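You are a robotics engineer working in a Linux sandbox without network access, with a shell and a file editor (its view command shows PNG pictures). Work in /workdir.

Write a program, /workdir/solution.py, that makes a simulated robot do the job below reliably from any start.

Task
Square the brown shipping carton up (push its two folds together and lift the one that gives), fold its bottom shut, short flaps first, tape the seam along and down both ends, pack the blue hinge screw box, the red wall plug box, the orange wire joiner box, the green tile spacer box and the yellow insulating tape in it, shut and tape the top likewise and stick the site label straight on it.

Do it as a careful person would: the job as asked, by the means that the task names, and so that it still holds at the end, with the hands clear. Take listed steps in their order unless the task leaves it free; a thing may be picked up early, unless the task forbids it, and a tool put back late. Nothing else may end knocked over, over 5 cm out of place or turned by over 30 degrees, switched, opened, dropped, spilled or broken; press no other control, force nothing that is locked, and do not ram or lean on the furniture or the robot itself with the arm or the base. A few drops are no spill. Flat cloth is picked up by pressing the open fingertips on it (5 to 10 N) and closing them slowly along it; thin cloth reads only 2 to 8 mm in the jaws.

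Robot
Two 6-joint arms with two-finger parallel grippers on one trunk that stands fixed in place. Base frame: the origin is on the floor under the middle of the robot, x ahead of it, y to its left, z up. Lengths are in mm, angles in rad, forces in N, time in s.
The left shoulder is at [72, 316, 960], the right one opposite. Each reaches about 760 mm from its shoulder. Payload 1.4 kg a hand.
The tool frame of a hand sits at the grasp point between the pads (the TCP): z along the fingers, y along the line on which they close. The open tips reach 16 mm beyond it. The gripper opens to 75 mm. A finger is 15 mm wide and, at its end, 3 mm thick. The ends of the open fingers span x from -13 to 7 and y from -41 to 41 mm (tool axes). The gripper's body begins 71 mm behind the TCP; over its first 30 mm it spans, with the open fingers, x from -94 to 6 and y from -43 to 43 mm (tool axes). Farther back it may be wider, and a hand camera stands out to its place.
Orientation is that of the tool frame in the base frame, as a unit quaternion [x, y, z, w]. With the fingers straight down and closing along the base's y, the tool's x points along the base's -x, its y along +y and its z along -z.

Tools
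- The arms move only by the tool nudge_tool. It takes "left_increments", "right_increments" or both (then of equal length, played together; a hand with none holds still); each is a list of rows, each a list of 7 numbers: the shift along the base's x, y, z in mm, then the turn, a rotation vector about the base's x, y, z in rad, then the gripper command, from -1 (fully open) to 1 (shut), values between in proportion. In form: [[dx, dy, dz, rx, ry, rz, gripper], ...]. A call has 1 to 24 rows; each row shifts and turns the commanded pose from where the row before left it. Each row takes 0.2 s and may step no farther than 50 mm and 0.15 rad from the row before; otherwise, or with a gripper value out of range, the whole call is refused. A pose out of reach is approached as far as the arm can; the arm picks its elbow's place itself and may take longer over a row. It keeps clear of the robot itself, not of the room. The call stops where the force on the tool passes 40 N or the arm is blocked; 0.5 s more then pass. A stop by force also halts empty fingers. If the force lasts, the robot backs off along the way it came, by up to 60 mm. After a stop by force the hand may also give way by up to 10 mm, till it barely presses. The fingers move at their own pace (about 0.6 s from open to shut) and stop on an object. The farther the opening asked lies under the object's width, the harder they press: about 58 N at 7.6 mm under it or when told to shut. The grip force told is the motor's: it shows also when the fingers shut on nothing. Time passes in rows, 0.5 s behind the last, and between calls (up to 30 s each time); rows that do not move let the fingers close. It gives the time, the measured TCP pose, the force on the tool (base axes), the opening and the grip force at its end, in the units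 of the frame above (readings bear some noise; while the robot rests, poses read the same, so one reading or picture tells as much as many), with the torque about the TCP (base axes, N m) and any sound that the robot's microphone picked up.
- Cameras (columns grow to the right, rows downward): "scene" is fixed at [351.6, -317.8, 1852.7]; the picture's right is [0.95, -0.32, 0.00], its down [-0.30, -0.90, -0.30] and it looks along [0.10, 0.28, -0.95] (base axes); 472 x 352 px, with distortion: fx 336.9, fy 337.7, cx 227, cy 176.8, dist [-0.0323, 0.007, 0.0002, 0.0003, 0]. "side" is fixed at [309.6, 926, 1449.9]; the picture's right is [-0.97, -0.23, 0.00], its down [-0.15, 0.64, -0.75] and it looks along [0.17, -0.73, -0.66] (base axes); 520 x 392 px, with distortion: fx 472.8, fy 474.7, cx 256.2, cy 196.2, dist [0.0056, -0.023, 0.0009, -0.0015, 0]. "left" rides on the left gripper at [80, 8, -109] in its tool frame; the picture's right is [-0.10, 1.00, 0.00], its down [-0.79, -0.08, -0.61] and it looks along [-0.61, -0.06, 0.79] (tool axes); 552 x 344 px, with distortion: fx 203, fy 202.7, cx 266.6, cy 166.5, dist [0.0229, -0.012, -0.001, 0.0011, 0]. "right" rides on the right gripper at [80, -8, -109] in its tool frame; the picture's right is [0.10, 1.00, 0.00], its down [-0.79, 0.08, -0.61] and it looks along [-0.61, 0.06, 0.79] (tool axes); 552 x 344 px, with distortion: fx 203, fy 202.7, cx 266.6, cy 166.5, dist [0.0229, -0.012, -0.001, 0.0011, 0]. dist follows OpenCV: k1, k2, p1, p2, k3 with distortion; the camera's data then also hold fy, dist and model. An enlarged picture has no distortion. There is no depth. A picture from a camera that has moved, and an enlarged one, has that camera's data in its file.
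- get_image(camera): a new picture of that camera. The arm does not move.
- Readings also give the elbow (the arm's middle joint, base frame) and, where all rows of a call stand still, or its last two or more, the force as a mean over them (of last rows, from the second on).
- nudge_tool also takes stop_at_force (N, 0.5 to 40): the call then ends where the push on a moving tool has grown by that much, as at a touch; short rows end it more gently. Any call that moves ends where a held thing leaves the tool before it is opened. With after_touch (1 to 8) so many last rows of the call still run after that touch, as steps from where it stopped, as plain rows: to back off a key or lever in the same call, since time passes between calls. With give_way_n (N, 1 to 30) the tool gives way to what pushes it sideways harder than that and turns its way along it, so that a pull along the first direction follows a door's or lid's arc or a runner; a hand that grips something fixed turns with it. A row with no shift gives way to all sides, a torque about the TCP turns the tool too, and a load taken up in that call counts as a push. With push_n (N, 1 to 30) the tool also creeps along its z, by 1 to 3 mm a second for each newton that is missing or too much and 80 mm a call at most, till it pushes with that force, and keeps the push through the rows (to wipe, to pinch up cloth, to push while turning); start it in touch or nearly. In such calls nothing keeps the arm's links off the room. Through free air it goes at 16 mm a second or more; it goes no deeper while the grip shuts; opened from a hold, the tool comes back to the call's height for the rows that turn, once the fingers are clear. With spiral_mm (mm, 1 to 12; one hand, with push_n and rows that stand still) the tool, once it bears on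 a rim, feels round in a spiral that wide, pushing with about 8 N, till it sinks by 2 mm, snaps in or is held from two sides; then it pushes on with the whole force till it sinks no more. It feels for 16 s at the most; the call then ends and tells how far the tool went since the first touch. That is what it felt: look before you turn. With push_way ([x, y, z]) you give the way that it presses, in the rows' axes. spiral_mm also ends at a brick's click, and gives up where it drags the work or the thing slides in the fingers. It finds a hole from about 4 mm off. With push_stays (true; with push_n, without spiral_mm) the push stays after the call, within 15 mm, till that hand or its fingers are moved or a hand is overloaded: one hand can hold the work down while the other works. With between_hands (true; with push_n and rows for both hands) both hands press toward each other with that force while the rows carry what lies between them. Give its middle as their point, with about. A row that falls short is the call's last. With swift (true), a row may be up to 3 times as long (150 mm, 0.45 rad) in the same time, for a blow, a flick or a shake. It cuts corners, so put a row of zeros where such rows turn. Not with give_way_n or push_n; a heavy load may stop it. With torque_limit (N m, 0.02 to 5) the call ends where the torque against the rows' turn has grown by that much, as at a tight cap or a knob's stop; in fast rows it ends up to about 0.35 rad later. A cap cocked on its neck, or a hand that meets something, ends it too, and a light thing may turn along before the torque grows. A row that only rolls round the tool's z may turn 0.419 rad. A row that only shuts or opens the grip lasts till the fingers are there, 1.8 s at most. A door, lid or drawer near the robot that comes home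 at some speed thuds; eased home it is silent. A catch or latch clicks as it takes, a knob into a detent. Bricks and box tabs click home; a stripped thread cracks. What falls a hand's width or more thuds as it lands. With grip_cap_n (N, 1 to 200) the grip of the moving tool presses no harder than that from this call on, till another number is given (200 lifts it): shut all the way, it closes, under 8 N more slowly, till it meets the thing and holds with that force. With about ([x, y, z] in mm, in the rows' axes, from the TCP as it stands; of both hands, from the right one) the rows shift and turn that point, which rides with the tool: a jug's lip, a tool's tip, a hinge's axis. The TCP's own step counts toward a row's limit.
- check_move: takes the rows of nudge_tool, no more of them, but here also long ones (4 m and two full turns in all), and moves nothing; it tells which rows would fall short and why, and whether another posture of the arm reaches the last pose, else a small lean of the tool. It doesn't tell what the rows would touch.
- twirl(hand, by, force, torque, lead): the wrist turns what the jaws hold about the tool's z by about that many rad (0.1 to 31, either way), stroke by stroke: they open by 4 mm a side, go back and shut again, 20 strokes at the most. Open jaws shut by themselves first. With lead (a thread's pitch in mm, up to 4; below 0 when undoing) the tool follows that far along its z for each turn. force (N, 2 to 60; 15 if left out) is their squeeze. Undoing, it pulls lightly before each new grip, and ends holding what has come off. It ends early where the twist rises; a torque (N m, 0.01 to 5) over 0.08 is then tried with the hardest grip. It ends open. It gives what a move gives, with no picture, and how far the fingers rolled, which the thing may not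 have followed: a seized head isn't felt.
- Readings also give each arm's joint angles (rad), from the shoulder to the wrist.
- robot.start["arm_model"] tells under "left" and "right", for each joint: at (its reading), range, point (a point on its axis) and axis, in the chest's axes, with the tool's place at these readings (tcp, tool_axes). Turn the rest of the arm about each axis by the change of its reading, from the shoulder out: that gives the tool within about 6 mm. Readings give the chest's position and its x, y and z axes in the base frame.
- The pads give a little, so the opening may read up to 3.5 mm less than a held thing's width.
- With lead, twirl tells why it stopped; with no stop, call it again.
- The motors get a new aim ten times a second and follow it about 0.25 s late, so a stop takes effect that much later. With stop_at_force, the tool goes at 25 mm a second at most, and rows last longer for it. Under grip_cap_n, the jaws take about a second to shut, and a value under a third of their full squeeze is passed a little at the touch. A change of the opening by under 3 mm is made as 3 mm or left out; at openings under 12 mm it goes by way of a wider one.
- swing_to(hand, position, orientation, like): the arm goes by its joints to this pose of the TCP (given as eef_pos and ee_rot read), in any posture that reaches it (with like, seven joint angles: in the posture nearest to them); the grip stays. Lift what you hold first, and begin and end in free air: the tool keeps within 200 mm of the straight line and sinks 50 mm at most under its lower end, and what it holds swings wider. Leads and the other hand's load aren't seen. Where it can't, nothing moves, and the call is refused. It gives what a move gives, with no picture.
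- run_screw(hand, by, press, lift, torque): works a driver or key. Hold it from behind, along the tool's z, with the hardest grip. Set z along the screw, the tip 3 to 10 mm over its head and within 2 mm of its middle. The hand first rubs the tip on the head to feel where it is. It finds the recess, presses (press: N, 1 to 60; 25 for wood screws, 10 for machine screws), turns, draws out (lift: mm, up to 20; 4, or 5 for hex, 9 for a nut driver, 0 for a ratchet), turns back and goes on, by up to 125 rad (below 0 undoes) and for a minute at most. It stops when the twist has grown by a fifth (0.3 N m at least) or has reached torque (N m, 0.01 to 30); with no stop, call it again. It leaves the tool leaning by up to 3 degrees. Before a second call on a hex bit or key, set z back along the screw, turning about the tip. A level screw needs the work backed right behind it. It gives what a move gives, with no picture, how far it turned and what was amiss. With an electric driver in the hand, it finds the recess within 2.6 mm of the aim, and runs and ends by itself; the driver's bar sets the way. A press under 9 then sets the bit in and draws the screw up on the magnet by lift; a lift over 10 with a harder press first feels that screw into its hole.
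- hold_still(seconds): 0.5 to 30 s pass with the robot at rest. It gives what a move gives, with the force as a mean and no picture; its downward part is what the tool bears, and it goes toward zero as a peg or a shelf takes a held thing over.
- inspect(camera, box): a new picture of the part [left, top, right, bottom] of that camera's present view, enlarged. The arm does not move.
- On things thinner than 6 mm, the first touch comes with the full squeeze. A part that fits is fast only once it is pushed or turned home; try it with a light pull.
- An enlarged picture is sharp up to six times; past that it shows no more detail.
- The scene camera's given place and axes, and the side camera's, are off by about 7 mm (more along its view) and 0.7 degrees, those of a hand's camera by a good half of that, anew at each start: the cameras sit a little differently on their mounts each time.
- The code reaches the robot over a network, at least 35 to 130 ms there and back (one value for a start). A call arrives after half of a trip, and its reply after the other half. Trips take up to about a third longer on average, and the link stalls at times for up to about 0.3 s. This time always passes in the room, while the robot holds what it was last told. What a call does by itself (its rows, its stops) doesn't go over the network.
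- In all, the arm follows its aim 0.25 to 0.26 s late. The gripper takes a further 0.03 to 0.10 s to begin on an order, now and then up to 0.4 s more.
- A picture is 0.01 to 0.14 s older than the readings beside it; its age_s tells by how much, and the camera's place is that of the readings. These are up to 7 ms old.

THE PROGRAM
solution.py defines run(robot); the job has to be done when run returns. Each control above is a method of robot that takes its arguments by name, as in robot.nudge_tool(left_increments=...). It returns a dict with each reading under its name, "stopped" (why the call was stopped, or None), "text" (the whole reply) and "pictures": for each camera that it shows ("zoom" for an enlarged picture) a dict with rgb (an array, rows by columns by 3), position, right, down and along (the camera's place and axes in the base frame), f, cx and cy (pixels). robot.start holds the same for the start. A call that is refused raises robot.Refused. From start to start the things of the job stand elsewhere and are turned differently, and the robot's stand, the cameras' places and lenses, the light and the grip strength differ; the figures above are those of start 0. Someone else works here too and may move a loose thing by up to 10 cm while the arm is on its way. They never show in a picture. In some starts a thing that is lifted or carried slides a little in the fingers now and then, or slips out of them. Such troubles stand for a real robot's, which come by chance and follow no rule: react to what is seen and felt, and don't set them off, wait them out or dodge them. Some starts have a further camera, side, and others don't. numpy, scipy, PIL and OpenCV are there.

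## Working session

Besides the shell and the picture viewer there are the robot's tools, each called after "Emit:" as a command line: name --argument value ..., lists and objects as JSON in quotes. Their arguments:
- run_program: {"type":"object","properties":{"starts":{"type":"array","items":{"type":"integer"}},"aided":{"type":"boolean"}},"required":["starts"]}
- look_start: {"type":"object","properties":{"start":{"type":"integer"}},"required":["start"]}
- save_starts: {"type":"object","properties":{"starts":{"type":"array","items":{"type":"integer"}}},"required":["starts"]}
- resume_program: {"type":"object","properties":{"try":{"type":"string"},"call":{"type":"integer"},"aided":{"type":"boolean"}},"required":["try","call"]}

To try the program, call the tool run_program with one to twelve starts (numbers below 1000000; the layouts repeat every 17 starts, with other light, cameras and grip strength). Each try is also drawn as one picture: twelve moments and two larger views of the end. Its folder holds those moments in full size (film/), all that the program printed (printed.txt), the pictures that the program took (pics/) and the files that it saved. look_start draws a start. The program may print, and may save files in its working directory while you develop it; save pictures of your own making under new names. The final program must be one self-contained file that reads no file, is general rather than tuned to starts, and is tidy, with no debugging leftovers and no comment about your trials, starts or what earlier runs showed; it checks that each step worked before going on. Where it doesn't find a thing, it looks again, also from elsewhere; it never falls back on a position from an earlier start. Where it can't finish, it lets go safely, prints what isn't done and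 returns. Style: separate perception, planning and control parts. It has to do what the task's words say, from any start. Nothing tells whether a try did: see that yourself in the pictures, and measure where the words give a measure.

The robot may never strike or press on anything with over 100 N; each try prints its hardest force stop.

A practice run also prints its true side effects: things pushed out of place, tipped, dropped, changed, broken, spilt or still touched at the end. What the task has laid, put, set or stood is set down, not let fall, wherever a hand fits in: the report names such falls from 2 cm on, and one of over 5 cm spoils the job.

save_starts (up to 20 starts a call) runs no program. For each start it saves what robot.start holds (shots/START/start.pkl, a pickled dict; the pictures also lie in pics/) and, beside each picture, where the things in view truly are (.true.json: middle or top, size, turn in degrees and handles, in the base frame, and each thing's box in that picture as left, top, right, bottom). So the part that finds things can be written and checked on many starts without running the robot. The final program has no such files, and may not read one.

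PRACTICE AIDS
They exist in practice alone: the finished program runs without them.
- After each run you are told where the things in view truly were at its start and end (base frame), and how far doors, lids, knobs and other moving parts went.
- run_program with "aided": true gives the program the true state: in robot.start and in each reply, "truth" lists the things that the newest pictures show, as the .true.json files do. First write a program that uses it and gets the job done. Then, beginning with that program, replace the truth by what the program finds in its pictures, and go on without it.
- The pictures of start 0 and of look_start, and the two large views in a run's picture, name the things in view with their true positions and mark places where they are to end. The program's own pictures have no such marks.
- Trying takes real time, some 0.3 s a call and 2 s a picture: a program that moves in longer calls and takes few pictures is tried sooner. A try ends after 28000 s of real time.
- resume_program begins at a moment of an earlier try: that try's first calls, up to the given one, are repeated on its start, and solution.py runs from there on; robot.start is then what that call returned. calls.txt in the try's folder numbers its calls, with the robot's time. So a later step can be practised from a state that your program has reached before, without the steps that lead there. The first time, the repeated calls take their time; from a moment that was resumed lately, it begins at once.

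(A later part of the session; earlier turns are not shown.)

```bash
cd /workdir; sed -n 1,300p src/p_steps*
```

```text
# ======================================================================================
# CONTROL: finding the things
# ======================================================================================
UNKNOWN_ROOM = [Box(Pose((500, 0, 780)), (700, 1400, 90)), Box(Pose((810, 0, 900)), (400, 1400, 400))]
WELL_SEEN = 3.5  # misfit in mm up to which a sighting is trusted


def find_flat_carton(views):
    carton, share = fit_carton(views, guess_flat_carton(Chart(views, (170, -450), (750, 400), TABLE_Z + 13)), None, 10)
    require(share > 0.6, 'the flat carton is not to be found')
    return carton


def look_round(w):
    """Surveys the table from above, then from both hands, and calibrates the arms and cameras on what they share."""
    arms, eyes, room = w.arms, w.eyes, w.room
    arms.grip(dict.fromkeys(HANDS, 75))
    for hand in HANDS:
        w.travel(hand, PARKED, UNKNOWN_ROOM)
    survey = eyes.survey()
    marks, pictures, mounts, shots = Marks(survey, find_flat_carton(survey)), {}, {}, {}
    for hand in HANDS:
        pictures[hand] = []
        for q in CALIBRATION_JOINTS:
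            w.travel(hand, vec(*q), UNKNOWN_ROOM)
            pictures[hand].append((eyes.picture(hand), arms.joints(hand)))
        w.travel(hand, PARKED, UNKNOWN_ROOM)
        mounts[hand] = find_mount(hand, [view for view, _ in pictures[hand]])
        shots[hand] = [shot for shot in itertools.starmap(marks.shot, pictures[hand]) if shot]
        require(shots[hand], 'the %s hand camera shows nothing to calibrate on' % hand)
    eyes.scene, arms.model, _ = calibrate(eyes.scene, mounts, shots)
    survey = [view.seen_from(eyes.scene) for view in survey]
    close = {hand: [view.seen_from(arms.model[hand].tool(q) * arms.model[hand].mount) for view, q in pictures[hand]] for hand in HANDS}

    def anywhere(finder, hand, low, high, z=TABLE_Z):
        found = finder(Chart(survey, low, high, z))
        for view in close[hand]:
            if found.misfit > WELL_SEEN:
                found = best_of([found, finder(Chart([view], low, high, z))])
        return found.pose if found.misfit < 3 * WELL_SEEN else None

    room.carton, w.carton_seen_at = find_flat_carton(survey), arms.moves
    room.board = find_board(Chart(survey, (400, -600), (1100, 500), TABLE_Z, step=2.5)).pose
    room.gun = anywhere(find_gun, 'right', (150, -700), (800, -50))
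    room.feeder = anywhere(find_label, 'right', (150, -750), (750, -200), LABEL_Z)
    sightings = {goods: anywhere(functools.partial(find_goods, goods=goods), 'left', (150, 0), (850, 650)) for goods in GOODS}
    room.goods = {goods: pose for goods, pose in sightings.items() if pose}


def things_found(w):
    return w.room.carton and w.room.gun and w.room.feeder


# ======================================================================================
# CONTROL: squaring the carton up and turning it
# ======================================================================================
def slide_flat_carton(w):
    arms, carton = w.arms, w.carton()
    target = flat_site(w.room, w.arms.model)
    arms.grip(dict.fromkeys(HANDS, 0))
    for hand in HANDS:
        w.travel(hand, on_flat_carton(carton, hand, 25))
    w.expect(target)
    arms.move({hand: on_flat_carton(carton, hand, 0, -7 * Z) for hand in HANDS}, step=10)
    drag = {hand: target.ground.R.T @ unit(on_flat_carton(target, hand, 0).p - on_flat_carton(carton, hand, 0).p) for hand in HANDS}
    arms.move({hand: on_flat_carton(target, hand, 0, 3 * drag[hand] - 7 * Z) for hand in HANDS}, step=10)
    arms.move({hand: [on_flat_carton(target, hand, 0, -3 * Z), on_flat_carton(target, hand, 30)] for hand in HANDS}, step=12)
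    w.suppose(target)


def flat_carton_placed(w):
    return w.carton().shear != FLAT or flat_site(w.room, w.arms.model) == w.room.carton


def pin_lower_layer(w, carton):
    """Slips the left fingertips in between the two layers of flaps and presses the lower one on the table."""
    arms, ground = w.arms, carton.ground.inv()
    for rise in (5.0, 6.5, 3.8, 8.0):
        arms.go('left', [wedge(carton, -148, 12), wedge(carton, -148, 0, -2.5 * Z)], step=5)
        table = (ground * arms.tip('left'))[2]
        entry = wedge(carton, -148, table + rise)
        arms.go('left', entry)
        arms.settle('left', entry, 0.7)
        arms.shift('left', 26 * carton.ground.R[:, 0], step=4)
        x = (ground * arms.tip('left'))[0]
        arms.go('left', wedge(carton, x, table + CARD, vec(1, 0, -8)), step=5)
        x, _, z = ground * arms.tip('left')
        if x > -131 and 0 < z - table < 7:
            return
        arms.go('left', [wedge(carton, x, z + 1), wedge(carton, -150, z + 1)], step=10)
    raise Trouble('the fingertips do not get in between the layers of the flat carton')


def square_up(w):
    """Holds the lower layer, pushes the right fold toward the left one and lifts it, well past square, so that it stays."""
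    arms, carton = w.arms, w.carton()
    start = carton.shear - FLAT
    arms.grip(dict.fromkeys(HANDS, 0))
    w.expect(*(carton.but(shear=shear) for shear in (0, -45)))
    if start < 10:
        w.travel('right', at_right_fold(carton, -220, 35))
        w.travel('left', wedge(carton, -150, 25))
        arms.go('right', at_right_fold(carton, -220, 13, -6 * Z), step=6)
        pin_lower_layer(w, carton)
        arms.go('right', [at_right_fold(carton, y, z) for y, z in ((-220, 40), (-301, 40), (-301, 10))])
        arms.go('right', [at_right_fold(carton, -300, 0, -Z), at_right_fold(carton, -290, 1, 3 * Y)], step=5)
    else:
        w.travel('left', wedge(carton, -118, 22))
        arms.go('left', wedge(carton, -118, CARD, vec(1, 0, -8)), step=6)
        w.travel('right', raising_wall(carton, start).moved(-25 * Y))
    angles = [angle for angle in (8, 15, 25, 40, 55, 70, 90, 105, 120, 130, 140) if angle > start]
    arms.go('right', [raising_wall(carton, angle, vec(0, 2, 1) if angle < 100 else Y) for angle in angles], step=12)
    arms.wait(4)
    arms.go('right', [raising_wall(carton, angle) for angle in (125, 110, 90, 75)], step=15)
    arms.move({'right': raising_wall(carton, 75).moved(vec(0, -40, 30)), 'left': [wedge(carton, -122, 14), wedge(carton, -150, 45)]})
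    w.suppose(carton.but(shear=0))


def squared(w):
    return not w.carton().lying or abs(w.carton().shear) < 15


def stand_up(w):
    """Lifts the lying carton by its topmost flap, so that it comes to stand with its open end up."""
    arms, carton = w.arms, w.carton()
    K, standing = carton.pose, carton.but(x=SITE[0], y=SITE[1], yaw=0, lying=False)
    arms.grip({'left': 44})
    w.travel('left', before_top_flap(K))
    w.expect(standing)
    arms.go('left', astride_top_flap(K), step=15)
    arms.grip({'left': 18}, cap=25)
    arms.opening['left'] = 0
    arms.go('left', [on_top_flap(K, 25)] * 4, step=5)
    require(1 < arms.width('left') < 12, 'the topmost flap is not between the fingers')
    arms.go('left', tipping_up(carton), step=14, turn=4.5)
    w.suppose(standing)
    arms.grip({'left': 30})
    arms.go('left', arms.goal['left'].backed(60).turned(rot(Y, -8), arms.goal['left'].p))


def standing(w):
    return not w.carton().lying


def carry_by_short_flaps(w, carton, target):
    arms, away = w.arms, vec(-15, 0, 48)
    arms.grip(dict.fromkeys(HANDS, 40))
    for hand in HANDS:
        w.travel(hand, on_standing_flap(carton, hand).moved(away))
    arms.move({hand: on_standing_flap(carton, hand) for hand in HANDS}, step=15)
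    arms.grip(dict.fromkeys(HANDS, 0), cap=25, rows=4)
    require(min(map(arms.width, HANDS)) > 0.8, 'a short flap is not between the fingers')
    arms.move({hand: [on_standing_flap(at, hand).moved(up * Z) for at, up in ((carton, 8), (target, 8), (target, 0))] for hand in HANDS},
              step=8, turn=3.5)
    arms.grip(dict.fromkeys(HANDS, 30))
    arms.move({hand: on_standing_flap(target, hand).moved(away) for hand in HANDS})


def take_by_end_walls(w, K, x, z, press):
    w.arms.grip(dict.fromkeys(HANDS, 0))
    for hand in HANDS:
        w.travel(hand, on_end_wall(K, hand, x, z, gap=30))
    w.arms.move({hand: [on_end_wall(K, hand, x, z, gap=3), on_end_wall(K, hand, x, z, press=press)] for hand in HANDS}, step=11)


def put_on_site(w):
    """Moves the standing carton to where both hands reach all of it, and sets it square."""
    carton = w.carton()
    target = carton.but(x=SITE[0], y=SITE[1], yaw=0, shear=0)
    w.expect(target)
    if max(carton.upper) < 15:
        carry_by_short_flaps(w, carton, target)
    else:
        take_by_end_walls(w, carton.pose, 0, 15, 6)
        w.arms.move({hand: [on_end_wall(target.pose, hand, 0, 15, press=6), on_end_wall(target.pose, hand, 0, 15, gap=30)] for hand in HANDS},
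                    step=8)
    w.suppose(target)


def on_site(w):
    carton = w.carton()
    strict = max(carton.upper) < 15
    return norm(SITE - carton[:2]) < (15 if strict else 30) and abs(carton.yaw) < (4 if strict else 7) and (abs(carton.shear) < 3 or not strict)


def swing_over(w):
    """Lifts the carton by two points near one side, so that it swings over, and lays it down with its open end near."""
    carton = w.carton()
    K, x, z = carton.pose, -58, -11
    lying = Carton(min(485, w.room.board.p[0] - 120) if w.room.board else 485, SITE[1], 0, True, carton.shear, UP, FOLDED)
    take_by_end_walls(w, K, x, z, 5)
    w.expect(lying)
    start, end = K * vec(x, 0, z), vec(lying.x + z, lying.y, TABLE_Z + FLANK - x)
    top = TABLE_Z + math.hypot(FLANK - x, carton.depth + z) + 12
    way = (((start[0] + 10, start[1], (start[2] + top) / 2, carton.yaw), 0.6), ((start[0] + 40, start[1], top, carton.yaw), 0.6),
           ((end[0] - 25, end[1], top, 0), 0.6), ((*end, 0), -0.5))
    for place, lift in way:
        w.arms.move({hand: on_end_wall(level_pose(*place), hand, 0, 0, press=5, lift=lift) for hand in HANDS}, step=10)
    w.arms.move({hand: on_end_wall(level_pose(*end, 0), hand, 0, 0, gap=35) for hand in HANDS}, step=12)
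    w.suppose(lying)


def swung_over(w):
    return w.carton().lower == FOLDED


# ======================================================================================
# CONTROL: folding the flaps
# ======================================================================================
SHORT_FLAP_REST, LONG_FLAP_REST = 58, 52  # where the flaps spring back to


def fold_short_flap(w, hand):
    """Folds a short flap past level, so that it springs back only part of the way."""
    arms, carton, other = w.arms, w.carton(), OTHER[hand]
    K, flap = carton.pose, END_FLAP[hand]
    start = max(0, carton.upper[flap])
    arms.grip(dict.fromkeys(HANDS, 0))
    w.travel(hand, on_short_flap(K, hand, start, 25))
    w.travel(other, on_end_wall(K, other, 0, 35, gap=25))
    w.expect(carton.with_flaps({flap: SHORT_FLAP_REST}), carton.with_flaps({flap: 30}))
    way = [folding_short_flap(K, hand, angle) for angle in (start, 6, 13, 25, 35, 45, 58, 70, 85, 100, 112) if angle >= start]
    arms.move({h: [poses[h] for poses in way] for h in HANDS}, step=10)
    arms.move({hand: [on_short_flap(K, hand, angle, gap) for angle, gap in ((100, 8), (85, 8), (70, 10), (55, 25))],
               other: on_end_wall(K, other, 0, 35, gap=25)}, step=20)
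    w.suppose(w.guesses[0])


def short_flap_folded(w, hand):
    return w.carton().upper[END_FLAP[hand]] > 48


def fold_long_flaps(w):
    """The right hand keeps the short flaps down while the left one folds the far flap on to them; then the near flap."""
    arms, carton = w.arms, w.carton()
    K, shut = carton.pose, carton.but(upper=(LONG_FLAP_REST, LONG_FLAP_REST, 84, 84))
    start = max(0, carton.upper[FAR])
    if start < 40:
        arms.grip({'left': 34, 'right': 0})
        w.travel('right', bridging(K, 55))
        w.travel('left', on_far_flap_end(K, start).backed(55))
        w.expect(shut, shut.with_flaps({NEAR: 0}), shut.with_flaps({NEAR: 0, FAR: 25}))
        arms.move({'right': bridging(K, 2, 6), 'left': on_far_flap_end(K, start)}, step=14)
        arms.grip({'left': 0}, cap=25, rows=5)
        require(arms.width('left') > 0.8, 'the far flap is not between the fingers')
        arms.go('left', [on_far_flap_end(K, angle, True) for angle in (3, 10, 18, 26, 34, 38) if angle > start], step=12, turn=4.5)
        arms.go('right', [bridging(K, 50).moved(-10 * Y), bridging(K, 60).moved(-110 * Y)])
        arms.go('left', [on_far_flap_end(K, angle, True) for angle in (48, 58, 66)], step=12, turn=4.5)
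        w.suppose(shut.with_flaps({NEAR: carton.upper[NEAR], FAR: 66}))
        w.travel('right', on_far_flap(K, 66, 25))
        arms.go('right', on_far_flap(K, 66, press=6), step=8)
        arms.opening['left'] = 16
        arms.go('left', [on_far_flap_end(K, 66)] * 3, loose=True)
        arms.go('left', on_far_flap_end(K, 66).backed(65), step=15, loose=True)
    else:
        arms.grip({'right': 0})
        w.travel('right', on_far_flap(K, start, 25))
        w.expect(shut)
        arms.go('right', on_far_flap(K, start, press=3), step=8)
    arms.go('right', [on_far_flap(K, 78, press=6), on_far_flap(K, 90, press=14)], step=10)
    w.suppose(shut.with_flaps({NEAR: carton.upper[NEAR], FAR: 90}))
    start = max(0, carton.upper[NEAR])
    arms.grip({'left': 0})
    w.travel('left', on_near_flap(K, start, 22))
    arms.go('left', on_near_flap(K, start), step=8)
    arms.go('left', [on_near_flap(K, angle, press=5 + angle / 20) for angle in np.linspace(start, 90, 13)[1:]], step=15)
    arms.move({'left': [on_near_flap(K, 90), on_near_flap(K, 70, 8), on_near_flap(K, 50, 25)],
               'right': [on_far_flap(K, 90), on_far_flap(K, 70, 8), on_far_flap(K, 50, 25)]}, step=15)
    w.suppose(shut)


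def long_flaps_folded(w):
    return min(w.carton().upper[:2]) > 40


# ======================================================================================
# CONTROL: taping
# ======================================================================================
def note_gun_held(w):
    """Measures how the gun sits in the hand now."""
    held = w.eyes.held_gun()
    w.arms.load['right'], w.room.gun = Load(held, placed(GUN_BALLS, held), held * GUN_MASS_CENTRE, GUN_WEIGHT), None
    return held


def take_gun(w):
    """Takes the gun lightly by the end of its handle and lifts it till it hangs; then grips it hard."""
    arms, room = w.arms, w.room
    arms.grip({'right': 75})
    for _ in range(3):
        aimed = room.gun
        w.travel('right', gun_grip(aimed).moved(130 * Z))
        found = find_gun(w.eyes.chart('right', aimed * vec(60, 0, 0), 260))
        require(found.misfit < 2 * WELL_SEEN, 'the tape gun is not where it was')
        room.gun = found.pose
        if norm(room.gun.p - aimed.p) < 20:
            break
    gun = room.gun
```

```bash
cd /workdir; sed -n 300,545p src/p_steps*; cat src/h_eyes*
```

```text
    gun = room.gun
    w.gun_home = w.gun_home or gun
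    arms.grip({'right': opening_for_gun(room, gun)})
    arms.go('right', gun_grip(gun).moved(38 * Z), step=20)
    arms.settle('right', gun_grip(gun).moved(38 * Z))
    arms.shift('right', -38 * Z, step=10)
    require(arms.read('right').p[2] < gun_grip(gun).p[2] + 6, "the fingers do not get down round the tape gun's handle")
    arms.settle('right', gun_grip(gun), 2.0)
    arms.grip({'right': 0}, cap=9, rows=4)
    require(16 < arms.width('right') < 27, "the tape gun's handle is not between the fingers")
    arms.go('right', hoisting_gun(gun), step=12, turn=3.5)
    arms.grip({'right': 0}, cap=200, rows=3)
    note_gun_held(w)


def gun_in_hand(w):
    return w.arms.load['right'] is not None and 16 < w.arms.width('right') < 27


def roll(w, K, *stations, step=12.0, **slant):
    """Takes the gun's roller through stations (y, z, lean, force)."""
    w.arms.go('right', [rolling(K, w.arms.load['right'].pose, *station, **slant) for station in stations], step=step)


def rest_gun(w):
    w.travel('right', Pose((470, -400, 1110), heading(2)))


def tape_right_half(w):
    """The left hand presses the flaps shut while the gun runs along the seam to the right and down that end."""
    arms, carton, held = w.arms, w.carton(), note_gun_held(w)
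    K, shut, down = carton.pose, carton.but(upper=FOLDED), -6.5 * Z
    arms.grip({'left': PALM_OPENING})
    w.travel('left', palm(K, 38, 85, -45, 85))
    w.expect(shut)
    arms.go('left', [palm(K, 38, 85, -45, height, -press * Z) for height, press in ((50, 3), (25, 7), (0, 15))], step=12)
    w.suppose(shut)
    w.travel('right', rolling(K, held, 28, TOP + 35, 50))
    roll(w, K, (28, TOP + 12, 50, down))
    roll(w, K, (-110, TOP + 12, 55, down))
    roll(w, K, (-110, TOP + 20, 58), (-END - 20, TOP + 12, 62), (-END - 18, TOP - 20, 65))
    roll(w, K, (-END - 12, TOP - 20, 65, 6 * Y))
    roll(w, K, (-END - 12, TOP - 55, 65, 6 * Y), step=8)
    roll(w, K, (-END - 16, TOP - 55, 65), (-END - 70, TOP - 40, 45), (-END - 90, TOP + 70, 30), step=25)
    arms.go('left', [palm(K, 38, 85, -45, 0, -4 * Z), palm(K, 38, 85, -45, 60)], step=20)
    rest_gun(w)


def tape_left_half(w):
    """The left hand anchors the carton while the gun runs up the left end and on along the seam."""
    arms, K, held, down = w.arms, w.carton().pose, note_gun_held(w), -7 * Z
    arms.grip({'left': PALM_OPENING})
    w.travel('left', palm(K, -66, 0, -25, 30))
    arms.go('left', palm(K, -66, 0, -25, 0, -20 * Z), step=15)
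    skew = left_end_skew(w.space('right', []), K, held)
    w.travel('right', rolling(K, held, END + 35, TOP - 46, 3, azimuth=5, skew=skew))
    arms.go('left', palm(K, -66, 0, -25, 0, vec(0, 3.5, -20)))
    roll(w, K, (END + 12, TOP - 48, 3, -6.5 * Y), azimuth=5, skew=skew)
    roll(w, K, (END + 12, TOP - 16, 3, -6.5 * Y), step=8, azimuth=5, skew=skew)
    roll(w, K, (END + 20, TOP - 16, 8), (END + 18, TOP + 22, 18), azimuth=8, skew=skew)
    roll(w, K, (112, TOP + 22, 25), azimuth=8)
    roll(w, K, (112, TOP + 12, 25, down), azimuth=8)
    roll(w, K, (15, TOP + 12, 25, down), azimuth=8)
    roll(w, K, (15, TOP + 45, 25), (-190, TOP + 60, 25), step=25)
    arms.go('left', [palm(K, -66, 0, -25, 0, -3 * Z), palm(K, -66, 0, -25, 40)], step=20)
    rest_gun(w)


def taped(w, hand):
    """Whether the half of the seam toward a hand, and that end of the carton, show tape."""
    carton = w.carton()
    K, (seam, leg) = carton.pose, tape_cells(carton.pose, hand)

    def shown(camera, cells, normal):
        return shows_tape(w.see(camera, np.vstack([cells + x * K.R[:, 0] for x in (-42, 0, 42)]), normal), K, cells)

    return carton.upper == FOLDED and shown('left', seam, Z) and shown(hand, leg, SIDE[hand] * K.R[:, 1])


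def put_gun_back(w):
    """Stands the gun on its toe, loosens the grip and lets it swing back till it lies where it was taken."""
    arms, home, held = w.arms, w.gun_home, note_gun_held(w)
    w.travel('right', lowering_gun(home, held, 68, 60))
    arms.load['right'], w.room.gun = None, home
    arms.go('right', lowering_gun(home, held, 68), step=10)
    arms.grip({'right': 0}, cap=9, rows=3)
    arms.go('right', [lowering_gun(home, held, angle, borne=1.8 if angle else 0) for angle in (60, 52, 44, 36, 28, 20, 12, 5, 0)],
            step=14, turn=5)
    arms.grip({'right': opening_for_gun(w.room, home)})
    arms.shift('right', 90 * Z)


def gun_put_back(w):
    return w.arms.load['right'] is None


# ======================================================================================
# CONTROL: packing
# ======================================================================================
def in_carton(carton, pose):
    return bool(np.all(np.abs(carton.pose.inv() * pose.p) < (INNER_W, INNER_L, TOP)))


def note_goods(w, chart):
    """Notes those of the things yet to be packed that the chart shows well, and gives them."""
    loose = [goods for goods in GOODS if goods not in w.packed]
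    sightings = {goods: find_goods(chart, goods) for goods in loose}
    seen = {goods: found.pose for goods, found in sightings.items() if found.misfit < WELL_SEEN}
    w.room.goods.update(seen)
    return seen


def search_goods(w, goods):
    """Looks for a thing with the scene camera, then from the left hand over its side of the table."""
    w.room.goods.pop(goods, None)
    w.stand_back(PARKED)
    area = (150, -350), (850, 680), TABLE_Z
    if goods in note_goods(w, Chart(w.eyes.survey(), *area)):
        return
    for x, y in ((400, 400), (420, 220), (600, 420), (600, 220), (280, 420)):
        if goods in note_goods(w, Chart([w.look('left', corners((160, 160, 0)) + (x, y, TABLE_Z + 45), enlarged=False)], *area)):
            return
    raise Trouble('the %s is not to be found' % goods.name)


def plan_for(w, goods):
    """How to take a thing, and where to put it: in its slot or, if no grip suits that, nearer on the table."""
    arm, slot = w.arms.model['left'], [slot_pose(w.room, goods)]
    direct = plan_taking(arm, w.room, goods, slot)
    if direct.ease > 4:
        return direct, slot
    nearer = clearing(w.room, goods)
    roundabout = plan_taking(arm, w.room, goods, nearer)
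    require(max(direct.ease, roundabout.ease) > -20, 'the %s is out of reach' % goods.name)
    return (roundabout, nearer) if roundabout.ease > direct.ease + 4 else (direct, slot)


def sight_goods(w, goods):
    """Hovers over a thing and looks at it, till it is where it was expected."""
    w.arms.grip({'left': 75})
    for _ in range(4):
        if goods not in w.room.goods:
            search_goods(w, goods)
        aimed = w.room.goods[goods]
        w.travel('left', plan_for(w, goods)[0].pick.backed(110))
        if goods not in note_goods(w, w.eyes.chart('left', aimed.p, 220)):
            del w.room.goods[goods]
        elif norm(w.room.goods[goods].p - aimed.p) < 25:
            return
    raise Trouble('the %s is not to be made out from the hand' % goods.name)


def pick_up(w, goods, plan):
    arms, width = w.arms, goods.size[1]
    arms.grip({'left': min(75, width + 20)})
    w.travel('left', plan.pick.backed(45))
    arms.settle('left', plan.pick.backed(45), 1.5)
    arms.shift('left', 45 * plan.pick.R[:, 2], step=12)
    require(norm(arms.read('left').p - plan.pick.p) < 9, 'the fingers do not get round the %s' % goods.name)
    arms.grip({'left': 0}, cap=14, rows=5)
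    require(abs(arms.width('left') - width) < 7, 'the %s is not between the fingers' % goods.name)
    held = plan.grip.inv()
    arms.load['left'] = Load(held, placed(goods_balls(goods), held), held.p, 1.0)
    del w.room.goods[goods]
    arms.go('left', plan.pick.moved(55 * Z).backed(25), step=15)


def set_down(w, goods, places):
    arms, width = w.arms, goods.size[1]
    opened = Space(arms.model['left'], hand_balls(width + SPARE), w.room.boxes())
    _, pose, place = setting_down(opened, goods, arms.load['left'].pose.inv(), places)
    inside = in_carton(w.room.carton, place)
    way = w.space('left').way_up(pose.moved(4 * Z), 185 if inside else 50)
    w.travel('left', way[-1])
    arms.go('left', way[-2::-1] + [pose], step=16)
    require(arms.read('left').p[2] < pose.p[2] + 12, 'the %s does not go down into its place' % goods.name)
    arms.load['left'], w.room.goods[goods] = None, place
    arms.grip({'left': width + SPARE})
    arms.go('left', way, step=20, loose=True)


def pack(w, goods):
    if w.arms.load['left']:
        places = [slot_pose(w.room, goods)]
    else:
        w.carton()
        sight_goods(w, goods)
        plan, places = plan_for(w, goods)
        pick_up(w, goods, plan)
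    set_down(w, goods, places)


def packed(w, goods):
    """Whether the thing, unless it is known to be elsewhere, shows inside the carton."""
    if w.arms.load['left'] or goods in w.room.goods and not in_carton(w.room.carton, w.room.goods[goods]):
        return False
    w.packed.add(goods)
    K = w.room.carton.pose
    w.look('left', w.room.goods[goods] * (corners((40, 30, 0)) + goods.size[2] / 2 * Z), enlarged=False)
    return True


# ======================================================================================
# CONTROL: the label
# ======================================================================================
def stick_label(w):
    """Peels the label off by its free end, lays it on the carton and presses it on."""
    arms, feeder = w.arms, w.room.feeder
    K = w.carton().pose
    place = label_place(K)
    pitch, azimuth = max(itertools.product((18, 25, 35, 45), (20, 30, 40, 10)), key=lambda way: min(0.1, arms.model['right'].margin(
        [on_label_end(feeder, LABEL_GRIP, z, way[1], way[0], back) for z, back in ((0, 35), (0, 0), (110, 0))] +
        [on_label_end(place, x, z, way[1], way[0]) for x, z in ((-27, 90), (-40, 9), (-120, 40))])))
    arms.grip({'left': 0, 'right': 30})
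    before = on_label_end(feeder, LABEL_GRIP, 0, azimuth, pitch, 35)
    w.travel('right', before)
    arms.settle('right', before)
    arms.shift('right', 35 * before.R[:, 2], step=10)
    arms.grip({'right': 0}, cap=20, rows=4)
    arms.go('right', on_label_end(feeder, LABEL_GRIP, 110, azimuth, pitch), step=8)
    arms.load['right'] = Load(Pose(), vec(0, 0, 50, 65)[None], TIP, 0.0)
    over = on_label_end(place, LABEL_GRIP + 15, 90, azimuth, pitch)
    w.travel('right', over)
    arms.settle('right', over)
    offset = arms.goal['right'].p - over.p
    arms.load['right'] = None
    arms.go('right', [on_label_end(place, LABEL_GRIP + x, z, azimuth, pitch).moved(offset) for x, z in ((15, 55), (7, 38), (2, 20), (0, 9))], step=8)

    def dab(*spots):
        arms.go('left', [on_label(place, x, y, z, press) for x, y in spots for z, press in ((20, 0), (2, 6), (2, 6), (20, 0))], step=15)

    w.travel('left', on_label(place, 45, 0, 40))
    dab((45, 0), (25, 0))
    arms.go('left', [on_label(place, 5, 0, 20), on_label(place, 5, 0, 2, 10)], step=15)
    arms.grip({'right': 14}, rows=3)
    arms.go('right', [on_label_end(place, x, z, azimuth, pitch) for x, z in ((-55, 14), (-100, 14), (-120, 40))], step=6, loose=True)
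    arms.go('left', on_label(place, 5, 0, 20))
    dab((-12, 0), (-30, 0), (-48, 0))
    arms.go('left', on_label(place, -48, 0, 60))


def labelled(w):
    return False


# ======================================================================================
# PERCEPTION: taking pictures
# ======================================================================================
class Eyes:
    """Takes pictures and finds the things in them. `body` tells where the arms are."""

    def __init__(self, robot, body):
        self.robot, self.body = robot, body
        self.lenses = {camera: View(robot.start['pictures'][camera]) for camera in ('scene', *HANDS)}
        self.scene = self.lenses['scene'].pose

    def place(self, camera):
        return self.scene if camera == 'scene' else self.body.read(camera) * self.body.model[camera].mount

    def picture(self, camera, points=None):
        """A camera's whole picture, or the part of it that holds the points, enlarged."""
        pose = self.place(camera)
        if points is None:
            return View(self.robot.get_image(camera=camera)['pictures'][camera], pose)
        box = self.lenses[camera].seen_from(pose).window(points)
        return View(self.robot.inspect(camera=camera, box=box)['pictures']['zoom'], pose)

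    def survey(self):
        """The scene camera's picture, then enlarged parts of it that cover the work."""
        tiles = [corners((340, 430, 0)) + (x, y, TABLE_Z) for x in (350, 650) for y in (400, -400, 0)]
        return [self.picture('scene', points) for points in [None] + tiles]

    def chart(self, camera, centre, reach, z=TABLE_Z):
        """A new chart of the surroundings of a point."""
        around = corners((2 * reach, 2 * reach, 0)) + (*centre[:2], z)
        view = self.picture(camera, around if camera == 'scene' else None)
        return Chart([view], around[0, :2], around[-1, :2], z, step=1.0)

    def hidden(self):
        """Balls round what of the robot may hide a thing from the scene camera."""
        return np.vstack([self.body.balls(hand) for hand in HANDS])

    def carton(self, guesses):
        """The carton in the likeliest of the states that it may be in."""
        points = np.vstack([box.corners() for guess in guesses for box in guess.boxes()])
        views = [self.picture('scene', np.vstack([points + 25, points - 25]))]
        fits = [fit_carton(views, guess, self.hidden(), 24) for guess in guesses]
        carton, share = max(fits, key=lambda fit: fit[1])
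        require(share > 0.5, 'the carton is not to be made out')
        return carton

    def held_gun(self):
        tool = self.body.read('right')
        close = self.picture('right', tool * np.array([(20, -20, 0), (20, 45, 0), (95, -20, 0), (95, 45, 0)]))
        return find_held_gun(self.picture('right'), close, tool)
```

```bash
cd /workdir; cat src/d_camera* src/e_find* src/f_edges*
```

```text
# ======================================================================================
# PERCEPTION: pictures
# ======================================================================================
class View:
    """A picture with the pinhole camera that took it."""

    def __init__(self, picture, pose=None):
        self.rgb = np.ascontiguousarray(picture['rgb'])
        axes = np.column_stack([picture['right'], picture['down'], picture['along']])
        self.pose = pose or Pose(picture['position'], Rotation.from_matrix(axes).as_matrix())
        self.K = np.array([[picture['f'], 0, picture['cx']], [0, picture.get('fy', picture['f']), picture['cy']], [0, 0, 1.]])
        self.dist = np.array(picture.get('dist', np.zeros(5)), float)
        self.size = np.array(self.rgb.shape[1::-1])

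    def seen_from(self, pose):
        view = copy.copy(self)
        view.pose = pose
        return view

    def project(self, points):
        c = self.pose.inv() * points
        depth = np.maximum(c[..., 2], 1e-3)
        x, y = np.clip(c[..., 0] / depth, -9, 9), np.clip(c[..., 1] / depth, -9, 9)
        k1, k2, p1, p2 = self.dist[:4]
        r2 = np.minimum(x * x + y * y, 2.8)
        g = 1 + k1 * r2 + k2 * r2 * r2
        u = x * g + 2 * p1 * x * y + p2 * (r2 + 2 * x * x)
        v = y * g + p1 * (r2 + 2 * y * y) + 2 * p2 * x * y
        return np.stack([self.K[0, 0] * u + self.K[0, 2], self.K[1, 1] * v + self.K[1, 2]], -1)

    def normalised(self, pixels):
        return cv2.undistortPoints(pixels.reshape(-1, 1, 2), self.K, self.dist).reshape(pixels.shape)

    def inside(self, pixels, margin=0):
        return np.all((pixels >= margin) & (pixels <= self.size - 1 - margin), -1)

    def sample(self, points):
        """Colours at a 2-D array of points in space, and which of the points the picture shows."""
        pixels = self.project(points).astype(np.float32)
        seen = self.inside(pixels, 1) & ((points - self.pose.p) @ self.pose.R[:, 2] > 20)
        return cv2.remap(self.rgb, pixels[..., 0], pixels[..., 1], cv2.INTER_LINEAR), seen

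    def window(self, points):
        """The box of pixels, shaped like the picture, that holds the points."""
        pixels = self.project(points)
        low, high = pixels.min(0), pixels.max(0)
        half = np.clip(((high - low) / self.size).max(), 1 / 6, 1) * self.size / 2
        middle = np.clip((low + high) / 2, half, self.size - half)
        return [int(round(v)) for v in (*(middle - half), *(middle + half))]


def disc(radius):
    return cv2.getStructuringElement(cv2.MORPH_ELLIPSE, (2 * round(radius) + 1,) * 2)


DIRECTIONS = ring((0, 0, 0), 1)[:, :2]


class Chart:
    """Pictures taken from one place, laid flat on a level: columns run along x and rows along y."""

    def __init__(self, views, low, high, z, step=1.25):
        self.eye, self.low, self.z, self.step = views[0].pose.p, np.array(low, float), z, step
        x, y = np.meshgrid(np.arange(low[0], high[0], step), np.arange(low[1], high[1], step))
        self.points = np.dstack([x, y, np.full_like(x, z)])
        self.paint(views)

    def paint(self, views):
        self.rgb = np.zeros(self.points.shape, np.uint8)
        for view in views:
            colours, seen = view.sample(self.points)
            self.rgb[seen] = colours[seen]
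        self.hsv = cv2.cvtColor(cv2.GaussianBlur(self.rgb, (0, 0), 0.8), cv2.COLOR_RGB2HSV).astype(np.int16)

    def coloured(self, low, high, saturation):
        hue = (self.hsv[..., 0] - low) % 180
        return (hue <= high - low) & (self.hsv[..., 1] >= saturation) & (self.hsv[..., 2] > 25)

    def patches(self, mask, least, close=3.0, thin=2.0):
        """Convex outlines (x, y) of the mask's patches of at least that area, the largest first."""
        mask = cv2.morphologyEx(mask.astype(np.uint8), cv2.MORPH_CLOSE, disc(close / self.step))
        cv2.drawContours(mask, cv2.findContours(mask, cv2.RETR_EXTERNAL, cv2.CHAIN_APPROX_SIMPLE)[0], -1, 1, cv2.FILLED)
        mask = cv2.morphologyEx(mask, cv2.MORPH_OPEN, disc(thin / self.step))
        hulls = [cv2.convexHull(c) for c in cv2.findContours(mask, cv2.RETR_EXTERNAL, cv2.CHAIN_APPROX_SIMPLE)[0]]
        hulls = [(self.low + self.step * h[:, 0]).astype(np.float32) for h in hulls]
        return sorted((h for h in hulls if cv2.contourArea(h) >= least), key=cv2.contourArea, reverse=True)

    def shadow(self, points):
        """Where points in space show on the chart."""
        return self.eye[:2] + (points - self.eye)[..., :2] * ((self.z - self.eye[2]) / (points[..., 2:] - self.eye[2]))

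    def fit(self, pairs, z, yaws):
        """The level pose that lays each shape's outline on its patch, and the misfit in mm."""
        reach = [(patch @ DIRECTIONS.T).max(0) for _, patch in pairs]

        def misfit(x):
            pose = level_pose(x[0], x[1], z, x[2])
            gaps = np.concatenate([(self.shadow(pose * shape) @ DIRECTIONS.T).max(0) - r for (shape, _), r in zip(pairs, reach)])
            return gaps - np.clip(np.median(gaps), -1.5, 1.5)

        best = min((least_squares(misfit, [*pairs[0][1].mean(0), yaw], loss='cauchy') for yaw in yaws), key=lambda r: r.cost)
        return level_pose(best.x[0], best.x[1], z, best.x[2]), float(np.sqrt(np.mean(best.fun ** 2)))


# ======================================================================================
# PERCEPTION: things on the table, by their coloured outlines
# ======================================================================================
Sighting = collections.namedtuple('Sighting', 'pose misfit')
NOT_SEEN = Sighting(None, math.inf)


def best_of(fits):
    return min((Sighting(*f) for f in fits), key=lambda s: s.misfit, default=NOT_SEEN)


def long_way(patch):
    _, (a, b), angle = cv2.minAreaRect(patch)
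    return angle if a > b else angle + 90


def find_goods(chart, goods, foot=TABLE_Z):
    length, width, height = goods.size
    shape = np.vstack([ring((0, 0, s * height / 2), length / 2) for s in (-1, 1)]) if goods.round else corners(goods.size)
    patches = [p for p in chart.patches(chart.coloured(*goods.colour), 0.3 * length * width) if cv2.contourArea(p) < 3.5 * length * width]
    return best_of(chart.fit([(shape, p)], foot + height / 2, long_way(p) + (vec(0) if goods.round else vec(0, -35, 35, 90)))
                   for p in patches[:5])


def find_gun(chart):
    patches = chart.patches(chart.coloured(*GUN_RED), 1500, close=1.5)[:6]
    fits = []
    for handle, hub in itertools.permutations(patches, 2):
        way = np.subtract(cv2.minAreaRect(hub)[0], cv2.minAreaRect(handle)[0])
        if abs(norm(way) - norm(HUB[:2])) < 45:
            fits.append(chart.fit([(corners(HANDLE), handle), (ring(HUB, HUB_RADIUS), hub)], GUN_Z, [deg(math.atan2(way[1], way[0])) - 11]))
    return best_of(fits)


def find_label(chart):
    """The white label, on a chart at its own height; its fixed end is the one with the dark feeder behind it."""
    blue, area = cv2.GaussianBlur(chart.rgb[..., 2], (0, 0), 0.8), LABEL[0] * LABEL[1]
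    patches = [p for level in range(70, 250, 15) for p in chart.patches(blue > level, 0.6 * area, close=4, thin=7)]
    patches = sorted(patches, key=lambda p: abs(cv2.contourArea(p) - area))[:8]
    found = best_of(chart.fit([(corners(vec(*LABEL) - (3, 3, 0)), p)], chart.z, [long_way(p)]) for p in patches)
    if found.pose is None:
        return found
    beside = np.array([[x, y, 0] for x in (48, 56, 64) for y in (-48, 48)] + [[70, y, 0] for y in (-25, 0, 25)])
    ways = [found.pose, found.pose * Pose(R=rot(Z, 180))]
    pixels = [(((way * beside)[:, :2] - chart.low) / chart.step).astype(int).clip(0, np.array(blue.shape[::-1]) - 1) for way in ways]
    return Sighting(ways[int(np.argmin([chart.hsv[p[:, 1], p[:, 0], 2].mean() for p in pixels]))], found.misfit)


def find_board(chart):
    """The middle of the white instruction board's foot, x pointing behind it."""
    blue = chart.rgb[..., 2]
    table, fits = np.median(blue[chart.coloured(8, 35, 30)]), []
    for level in (1.2, 1.35, 1.5, 1.7):
        for patch in chart.patches((blue > level * table) & (chart.points[..., 0] > 480), 25000, close=6, thin=16):
            outline = cv2.approxPolyDP(patch, 5, True)[:, 0].astype(float)
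            sides = [(a, b) for a, b in zip(outline, np.roll(outline, 1, 0)) if abs(b[1] - a[1]) > 200]
            for a, b in sorted(sides, key=lambda s: s[0][0] + s[1][0])[:1]:
                yaw = wrap(deg(math.atan2(a[0] - b[0], b[1] - a[1])), 180)
                fits.append((level_pose(*(a + b) / 2, TABLE_Z, yaw), abs(norm(b - a) - 405) / 15))
    return best_of(fits)


def tape_cells(K, hand):
    """Middles of the 20 mm lengths of tape that a hand's half of the carton needs: along the seam, and down the end."""
    s = SIDE[hand]
    return K * np.array([(0, s * y, TOP) for y in range(10, 120, 20)]), K * np.array([(0, s * END, TOP - z) for z in (12, 30, 48)])


def shows_tape(view, K, cells):
    """Whether every cell differs in hue or gloss from the bare card to either side of it."""
    along = unit(cells[1] - cells[0])

    def colours(across):
        points = cells[:, None] + np.array([x * K.R[:, 0] + t * along for x in across for t in (-3, 0, 3)])
        return np.median(np.log(view.sample(points)[0] + 5.0), 1)

    red, green, blue = (colours((-15, -12, -9, 9, 12, 15)) - (colours((34, 37, 40)) + colours((-34, -37, -40))) / 2).T
    return bool(np.all(np.abs(red - green) + 0.5 * np.abs(green - blue) + 0.25 * np.abs(green) > 0.06))


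# ======================================================================================
# PERCEPTION: the carton, by its edges
# ======================================================================================
def box_edges(boxes, piece):
    """The boxes' longer edges in short pieces: their two ends, and a point just outside each."""
    pieces = []
    for box in boxes:
        for a, b, c in ((0, 1, 2), (1, 2, 0), (2, 0, 1)):
            if box.half[a] > 10:
                cuts = np.linspace(-box.half[a], box.half[a], max(1, round(2 * box.half[a] / piece)) + 1)
                local = np.zeros((4, len(cuts) - 1, 3, 3))
                local[..., a] = np.column_stack([cuts[:-1], cuts[1:], (cuts[:-1] + cuts[1:]) / 2])
                local[..., b] = vec(1, 1, -1, -1)[:, None, None] * (box.half[b] + vec(0, 0, 0.4))
                local[..., c] = vec(1, -1, 1, -1)[:, None, None] * (box.half[c] + vec(0, 0, 0.4))
                pieces.append(box.pose * local.reshape(-1, 3, 3))
    return np.vstack(pieces)


def in_sight(eye, points, boxes, balls):
    """Which points neither the boxes nor the balls hide from the eye."""
    free = np.ones(len(points), bool)
    for box in boxes:
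        start, way = (points - box.pose.p) @ box.pose.R, (eye - points) @ box.pose.R + 1e-9
        ends = np.stack([(-box.half - start) / way, (box.half - start) / way])
        enter, leave = ends.min(0).max(1), ends.max(0).min(1)
        free &= (enter > leave) | (leave < 0) | (enter > 1)
    if balls is not None:
        far = np.linalg.norm(points - eye, axis=1)[:, None]
        offset = balls[:, :3] - eye
        along = (points - eye) / far @ offset.T
        free &= ~((along > 0) & (along < far) & ((offset ** 2).sum(1) - along ** 2 < (balls[:, 3] + 3) ** 2)).any(1)
    return free


def edge_profiles(view, ends, normals, reach):
    """For each piece of edge, how much of an edge the picture shows at each half pixel across it."""
    picture = cv2.GaussianBlur(np.log(view.rgb.astype(np.float32) + 10), (0, 0), 0.6)
    along = np.linspace(0.12, 0.88, 9)[:, None, None]
    across = np.arange(-2 * reach - 1, 2 * reach + 2)[:, None] / 2
    spots = (ends[:, None, None, 0] * (1 - along) + ends[:, None, None, 1] * along + normals[:, None, None] * across).astype(np.float32)
    rows = spots.reshape(-1, len(across), 2)
    colours = cv2.remap(picture, rows[..., 0], rows[..., 1], cv2.INTER_LINEAR, borderMode=cv2.BORDER_REPLICATE)
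    colours = colours.reshape(*spots.shape[:3], 3)
    slope = np.median(colours[:, :, 2:] - colours[:, :, :-2], axis=1)
    strength = np.abs(slope.mean(-1)) + np.abs(slope[..., 0] - slope[..., 2])
    return strength / (strength + 0.03)


def fit_edges(views, build, start, spread, hidden=None, piece=28.0):
    """Parameters for which the boxes that `build` makes of them lie on the pictures' edges.

    Also gives the share of the edges in sight that the pictures bear out.
    """
    x, start, spread = np.array(start, float), np.array(start, float), np.array(spread, float)
    rng = np.random.default_rng(0)
    for scale in (1.0, 0.4, 0.15, 0.05):
        boxes, tables, slopes = build(x), [], []
        pieces = box_edges(boxes, piece)
        nudged = [box_edges(build(x + d), piece)[:, 2] for d in np.diag(0.01 * spread)]
        for view in views:
            pixels = view.project(pieces)
            way = pixels[:, 1] - pixels[:, 0]
            length = np.linalg.norm(way, axis=1) + 1e-9
            keep = view.inside(pixels, 2).all(1) & (length > 5) & (pieces[:, 2, 2] > TABLE_Z - 2)
            keep &= ((pieces[:, 2] - view.pose.p) @ view.pose.R[:, 2] > 30) & in_sight(view.pose.p, pieces[:, 2], boxes, hidden)
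            if keep.any():
                normals = (way[:, ::-1] * (1, -1) / length[:, None])[keep]
                slope = scale * np.column_stack([((view.project(n[keep]) - pixels[keep, 2]) * normals).sum(1) * 100 for n in nudged])
                tables.append((view, pixels[keep, :2], normals))
                slopes.append(slope)
        if not tables:
            return x, 0.0
        slopes = np.vstack(slopes)
        reach = int(min(120, 8 + 2.5 * np.linalg.norm(slopes, axis=1).max()))
        profiles = np.vstack([edge_profiles(*t, reach) for t in tables])
        mean, deviation, rows = np.zeros(len(x)), np.ones(len(x)), np.arange(len(profiles))
        for _ in range(12):
            blur = max(0.6, 0.25 * np.median(np.linalg.norm(slopes * deviation, axis=1)))
            table = cv2.GaussianBlur(profiles, (0, 1), 2 * blur) - cv2.blur(profiles, (int(16 * blur) + 25, 1))
            trials = mean + deviation * rng.normal(size=(2500, len(x)))
            columns = np.clip(2 * (trials @ slopes.T + reach), 0, 4 * reach).round().astype(int)
            score = table[rows, columns].mean(1) - 0.001 * (((x + scale * spread * trials - start) / spread) ** 2).sum(1)
            elite = trials[np.argsort(score)[-60:]]
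            mean, deviation = elite.mean(0), 0.3 * deviation + 0.7 * elite.std(0)
        x = x + scale * spread * mean
    near = np.clip(2 * (slopes @ mean + reach)[:, None] + np.arange(-2, 3), 0, 4 * reach).round().astype(int)
    return x, float(np.mean(profiles[rows[:, None], near].max(1) > 0.3))


def fit_carton(views, guess, hidden, spread):
    """The carton near a guess, and the share of its edges that were found; `spread` is in mm and degrees."""
    flat = guess.shear == FLAT
    start = (guess.x, guess.y, guess.yaw) + (() if flat else (guess.shear,) if guess.lying else (guess.shear, *guess.upper))
    spreads = (spread, spread, spread / 4, spread / 2) + tuple(spread / 2 if angle else 2 for angle in guess.upper)

    def carton(x):
        return guess.but(x=x[0], y=x[1], yaw=x[2], shear=FLAT if flat else x[3], upper=tuple(x[4:]) or guess.upper)

    x, share = fit_edges(views, lambda x: carton(x).boxes(), start, spreads[:len(start)], hidden)
    return carton(x), share


def guess_flat_carton(chart):
    """The flat carton, roughly, from the two dark slots between its flaps."""
    grey = np.log(chart.rgb.mean(-1, dtype=np.float32) + 10)
    card = cv2.blur(chart.coloured(8, 30, 45).astype(np.float32), (21, 21)) > 0.6
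    dark = cv2.blur(np.minimum(cv2.morphologyEx(grey, cv2.MORPH_BLACKHAT, disc(6 / chart.step)), 0.5) * card, (3, 3))
    along = np.arange(-132, 133, 6)
    weights = np.where(np.abs(along) > LONG_HINGE, 1.0, -0.7)
    guesses = []
    for yaw in range(-40, 41, 2):
        shifts = np.outer(along / chart.step, (cos(yaw), sin(yaw))).round().astype(int)
        score = sum(w * np.roll(dark, -s[::-1], (0, 1)) for w, s in zip(weights, shifts))
        row, column = np.unravel_index(np.argmax(score), score.shape)
        guesses.append((score[row, column], (*chart.points[row, column], yaw)))
    slots = level_pose(*max(guesses)[1])
    return Carton(*(slots * (50 * Y))[:2], slots.yaw, True, FLAT, UP, UP)


# Edges of the gun that the hand's own camera sees: the handle's two ends and sides, then the sides of the steel plate over it.
GUN_EDGES = np.array([((-62, -6, -11), (-62, 6, -11)), ((50, -6, -27), (50, 6, -27))] +
                     [((x, y, -9), (x + 25, y, -9)) for x in (-55, 18) for y in (-11, 11)] +
                     [((51.5, -13.6, -29), (60, -14.9, -29)), ((51.5, 38.7, -29), (60, 38.6, -29))])


def redness(view):
    red, green, blue = np.moveaxis(view.rgb.astype(np.float32) + 6, -1, 0)
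    view = copy.copy(view)
    view.rgb = np.dstack([300 + 500 * np.clip(1 - (np.maximum(green, blue) + np.abs(green - blue)) / red, 0.05, 0.4)] * 3)
    return view


def find_held_gun(whole, close, tool):
    """The gun in the tool frame, from the hand's own picture and an enlarged one of where the handle meets the plate."""
    start, weights = vec(25, 0, 20, -15, 0), vec(2, 2, 1, 1, 2, 2, 3, 3)
    rough, fine = [redness(whole)] * 6, [redness(whole)] * 4 + [redness(close)] * 2 + [close] * 2

    def held(x):
        return Pose(x[:3], rot(Y, x[3]) @ rot(Z, x[4]))

    def gap_to_edge(view, edge, reach):
        """How far, as a function of x, a model's edge lies from the strongest edge near it in the view."""
        ends, zoom = view.project(tool * held(x) * edge), view.K[0, 0] / 200
        normal, reach = unit((ends[1] - ends[0])[::-1] * (1, -1)), round(reach * zoom)
        profile = edge_profiles(view, ends[None], normal[None], reach)[0]
        require(view is close or profile.max() > 0.4, 'the tape gun is not in the hand')
        found = normal @ ends.mean(0) + np.argmax(profile) / 2 - reach
        return lambda x: (normal @ view.project(tool * held(x) * edge.mean(0)) - found) / zoom

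    x = start
    for views, reaches in ((rough, (60, 60, 8, 8, 8, 8)), (rough, (6,) * 6), (fine, (4,) * 6), (fine, (4,) * 7 + (9,)), (fine, (3,) * 8)):
        gaps = list(map(gap_to_edge, views, GUN_EDGES, reaches))
        x = least_squares(lambda x: [w * gap(x) for w, gap in zip(weights, gaps)] + list((x - start) / (30, 2, 10, 12, 3)), x, loss='soft_l1').x
    return held(x)
```

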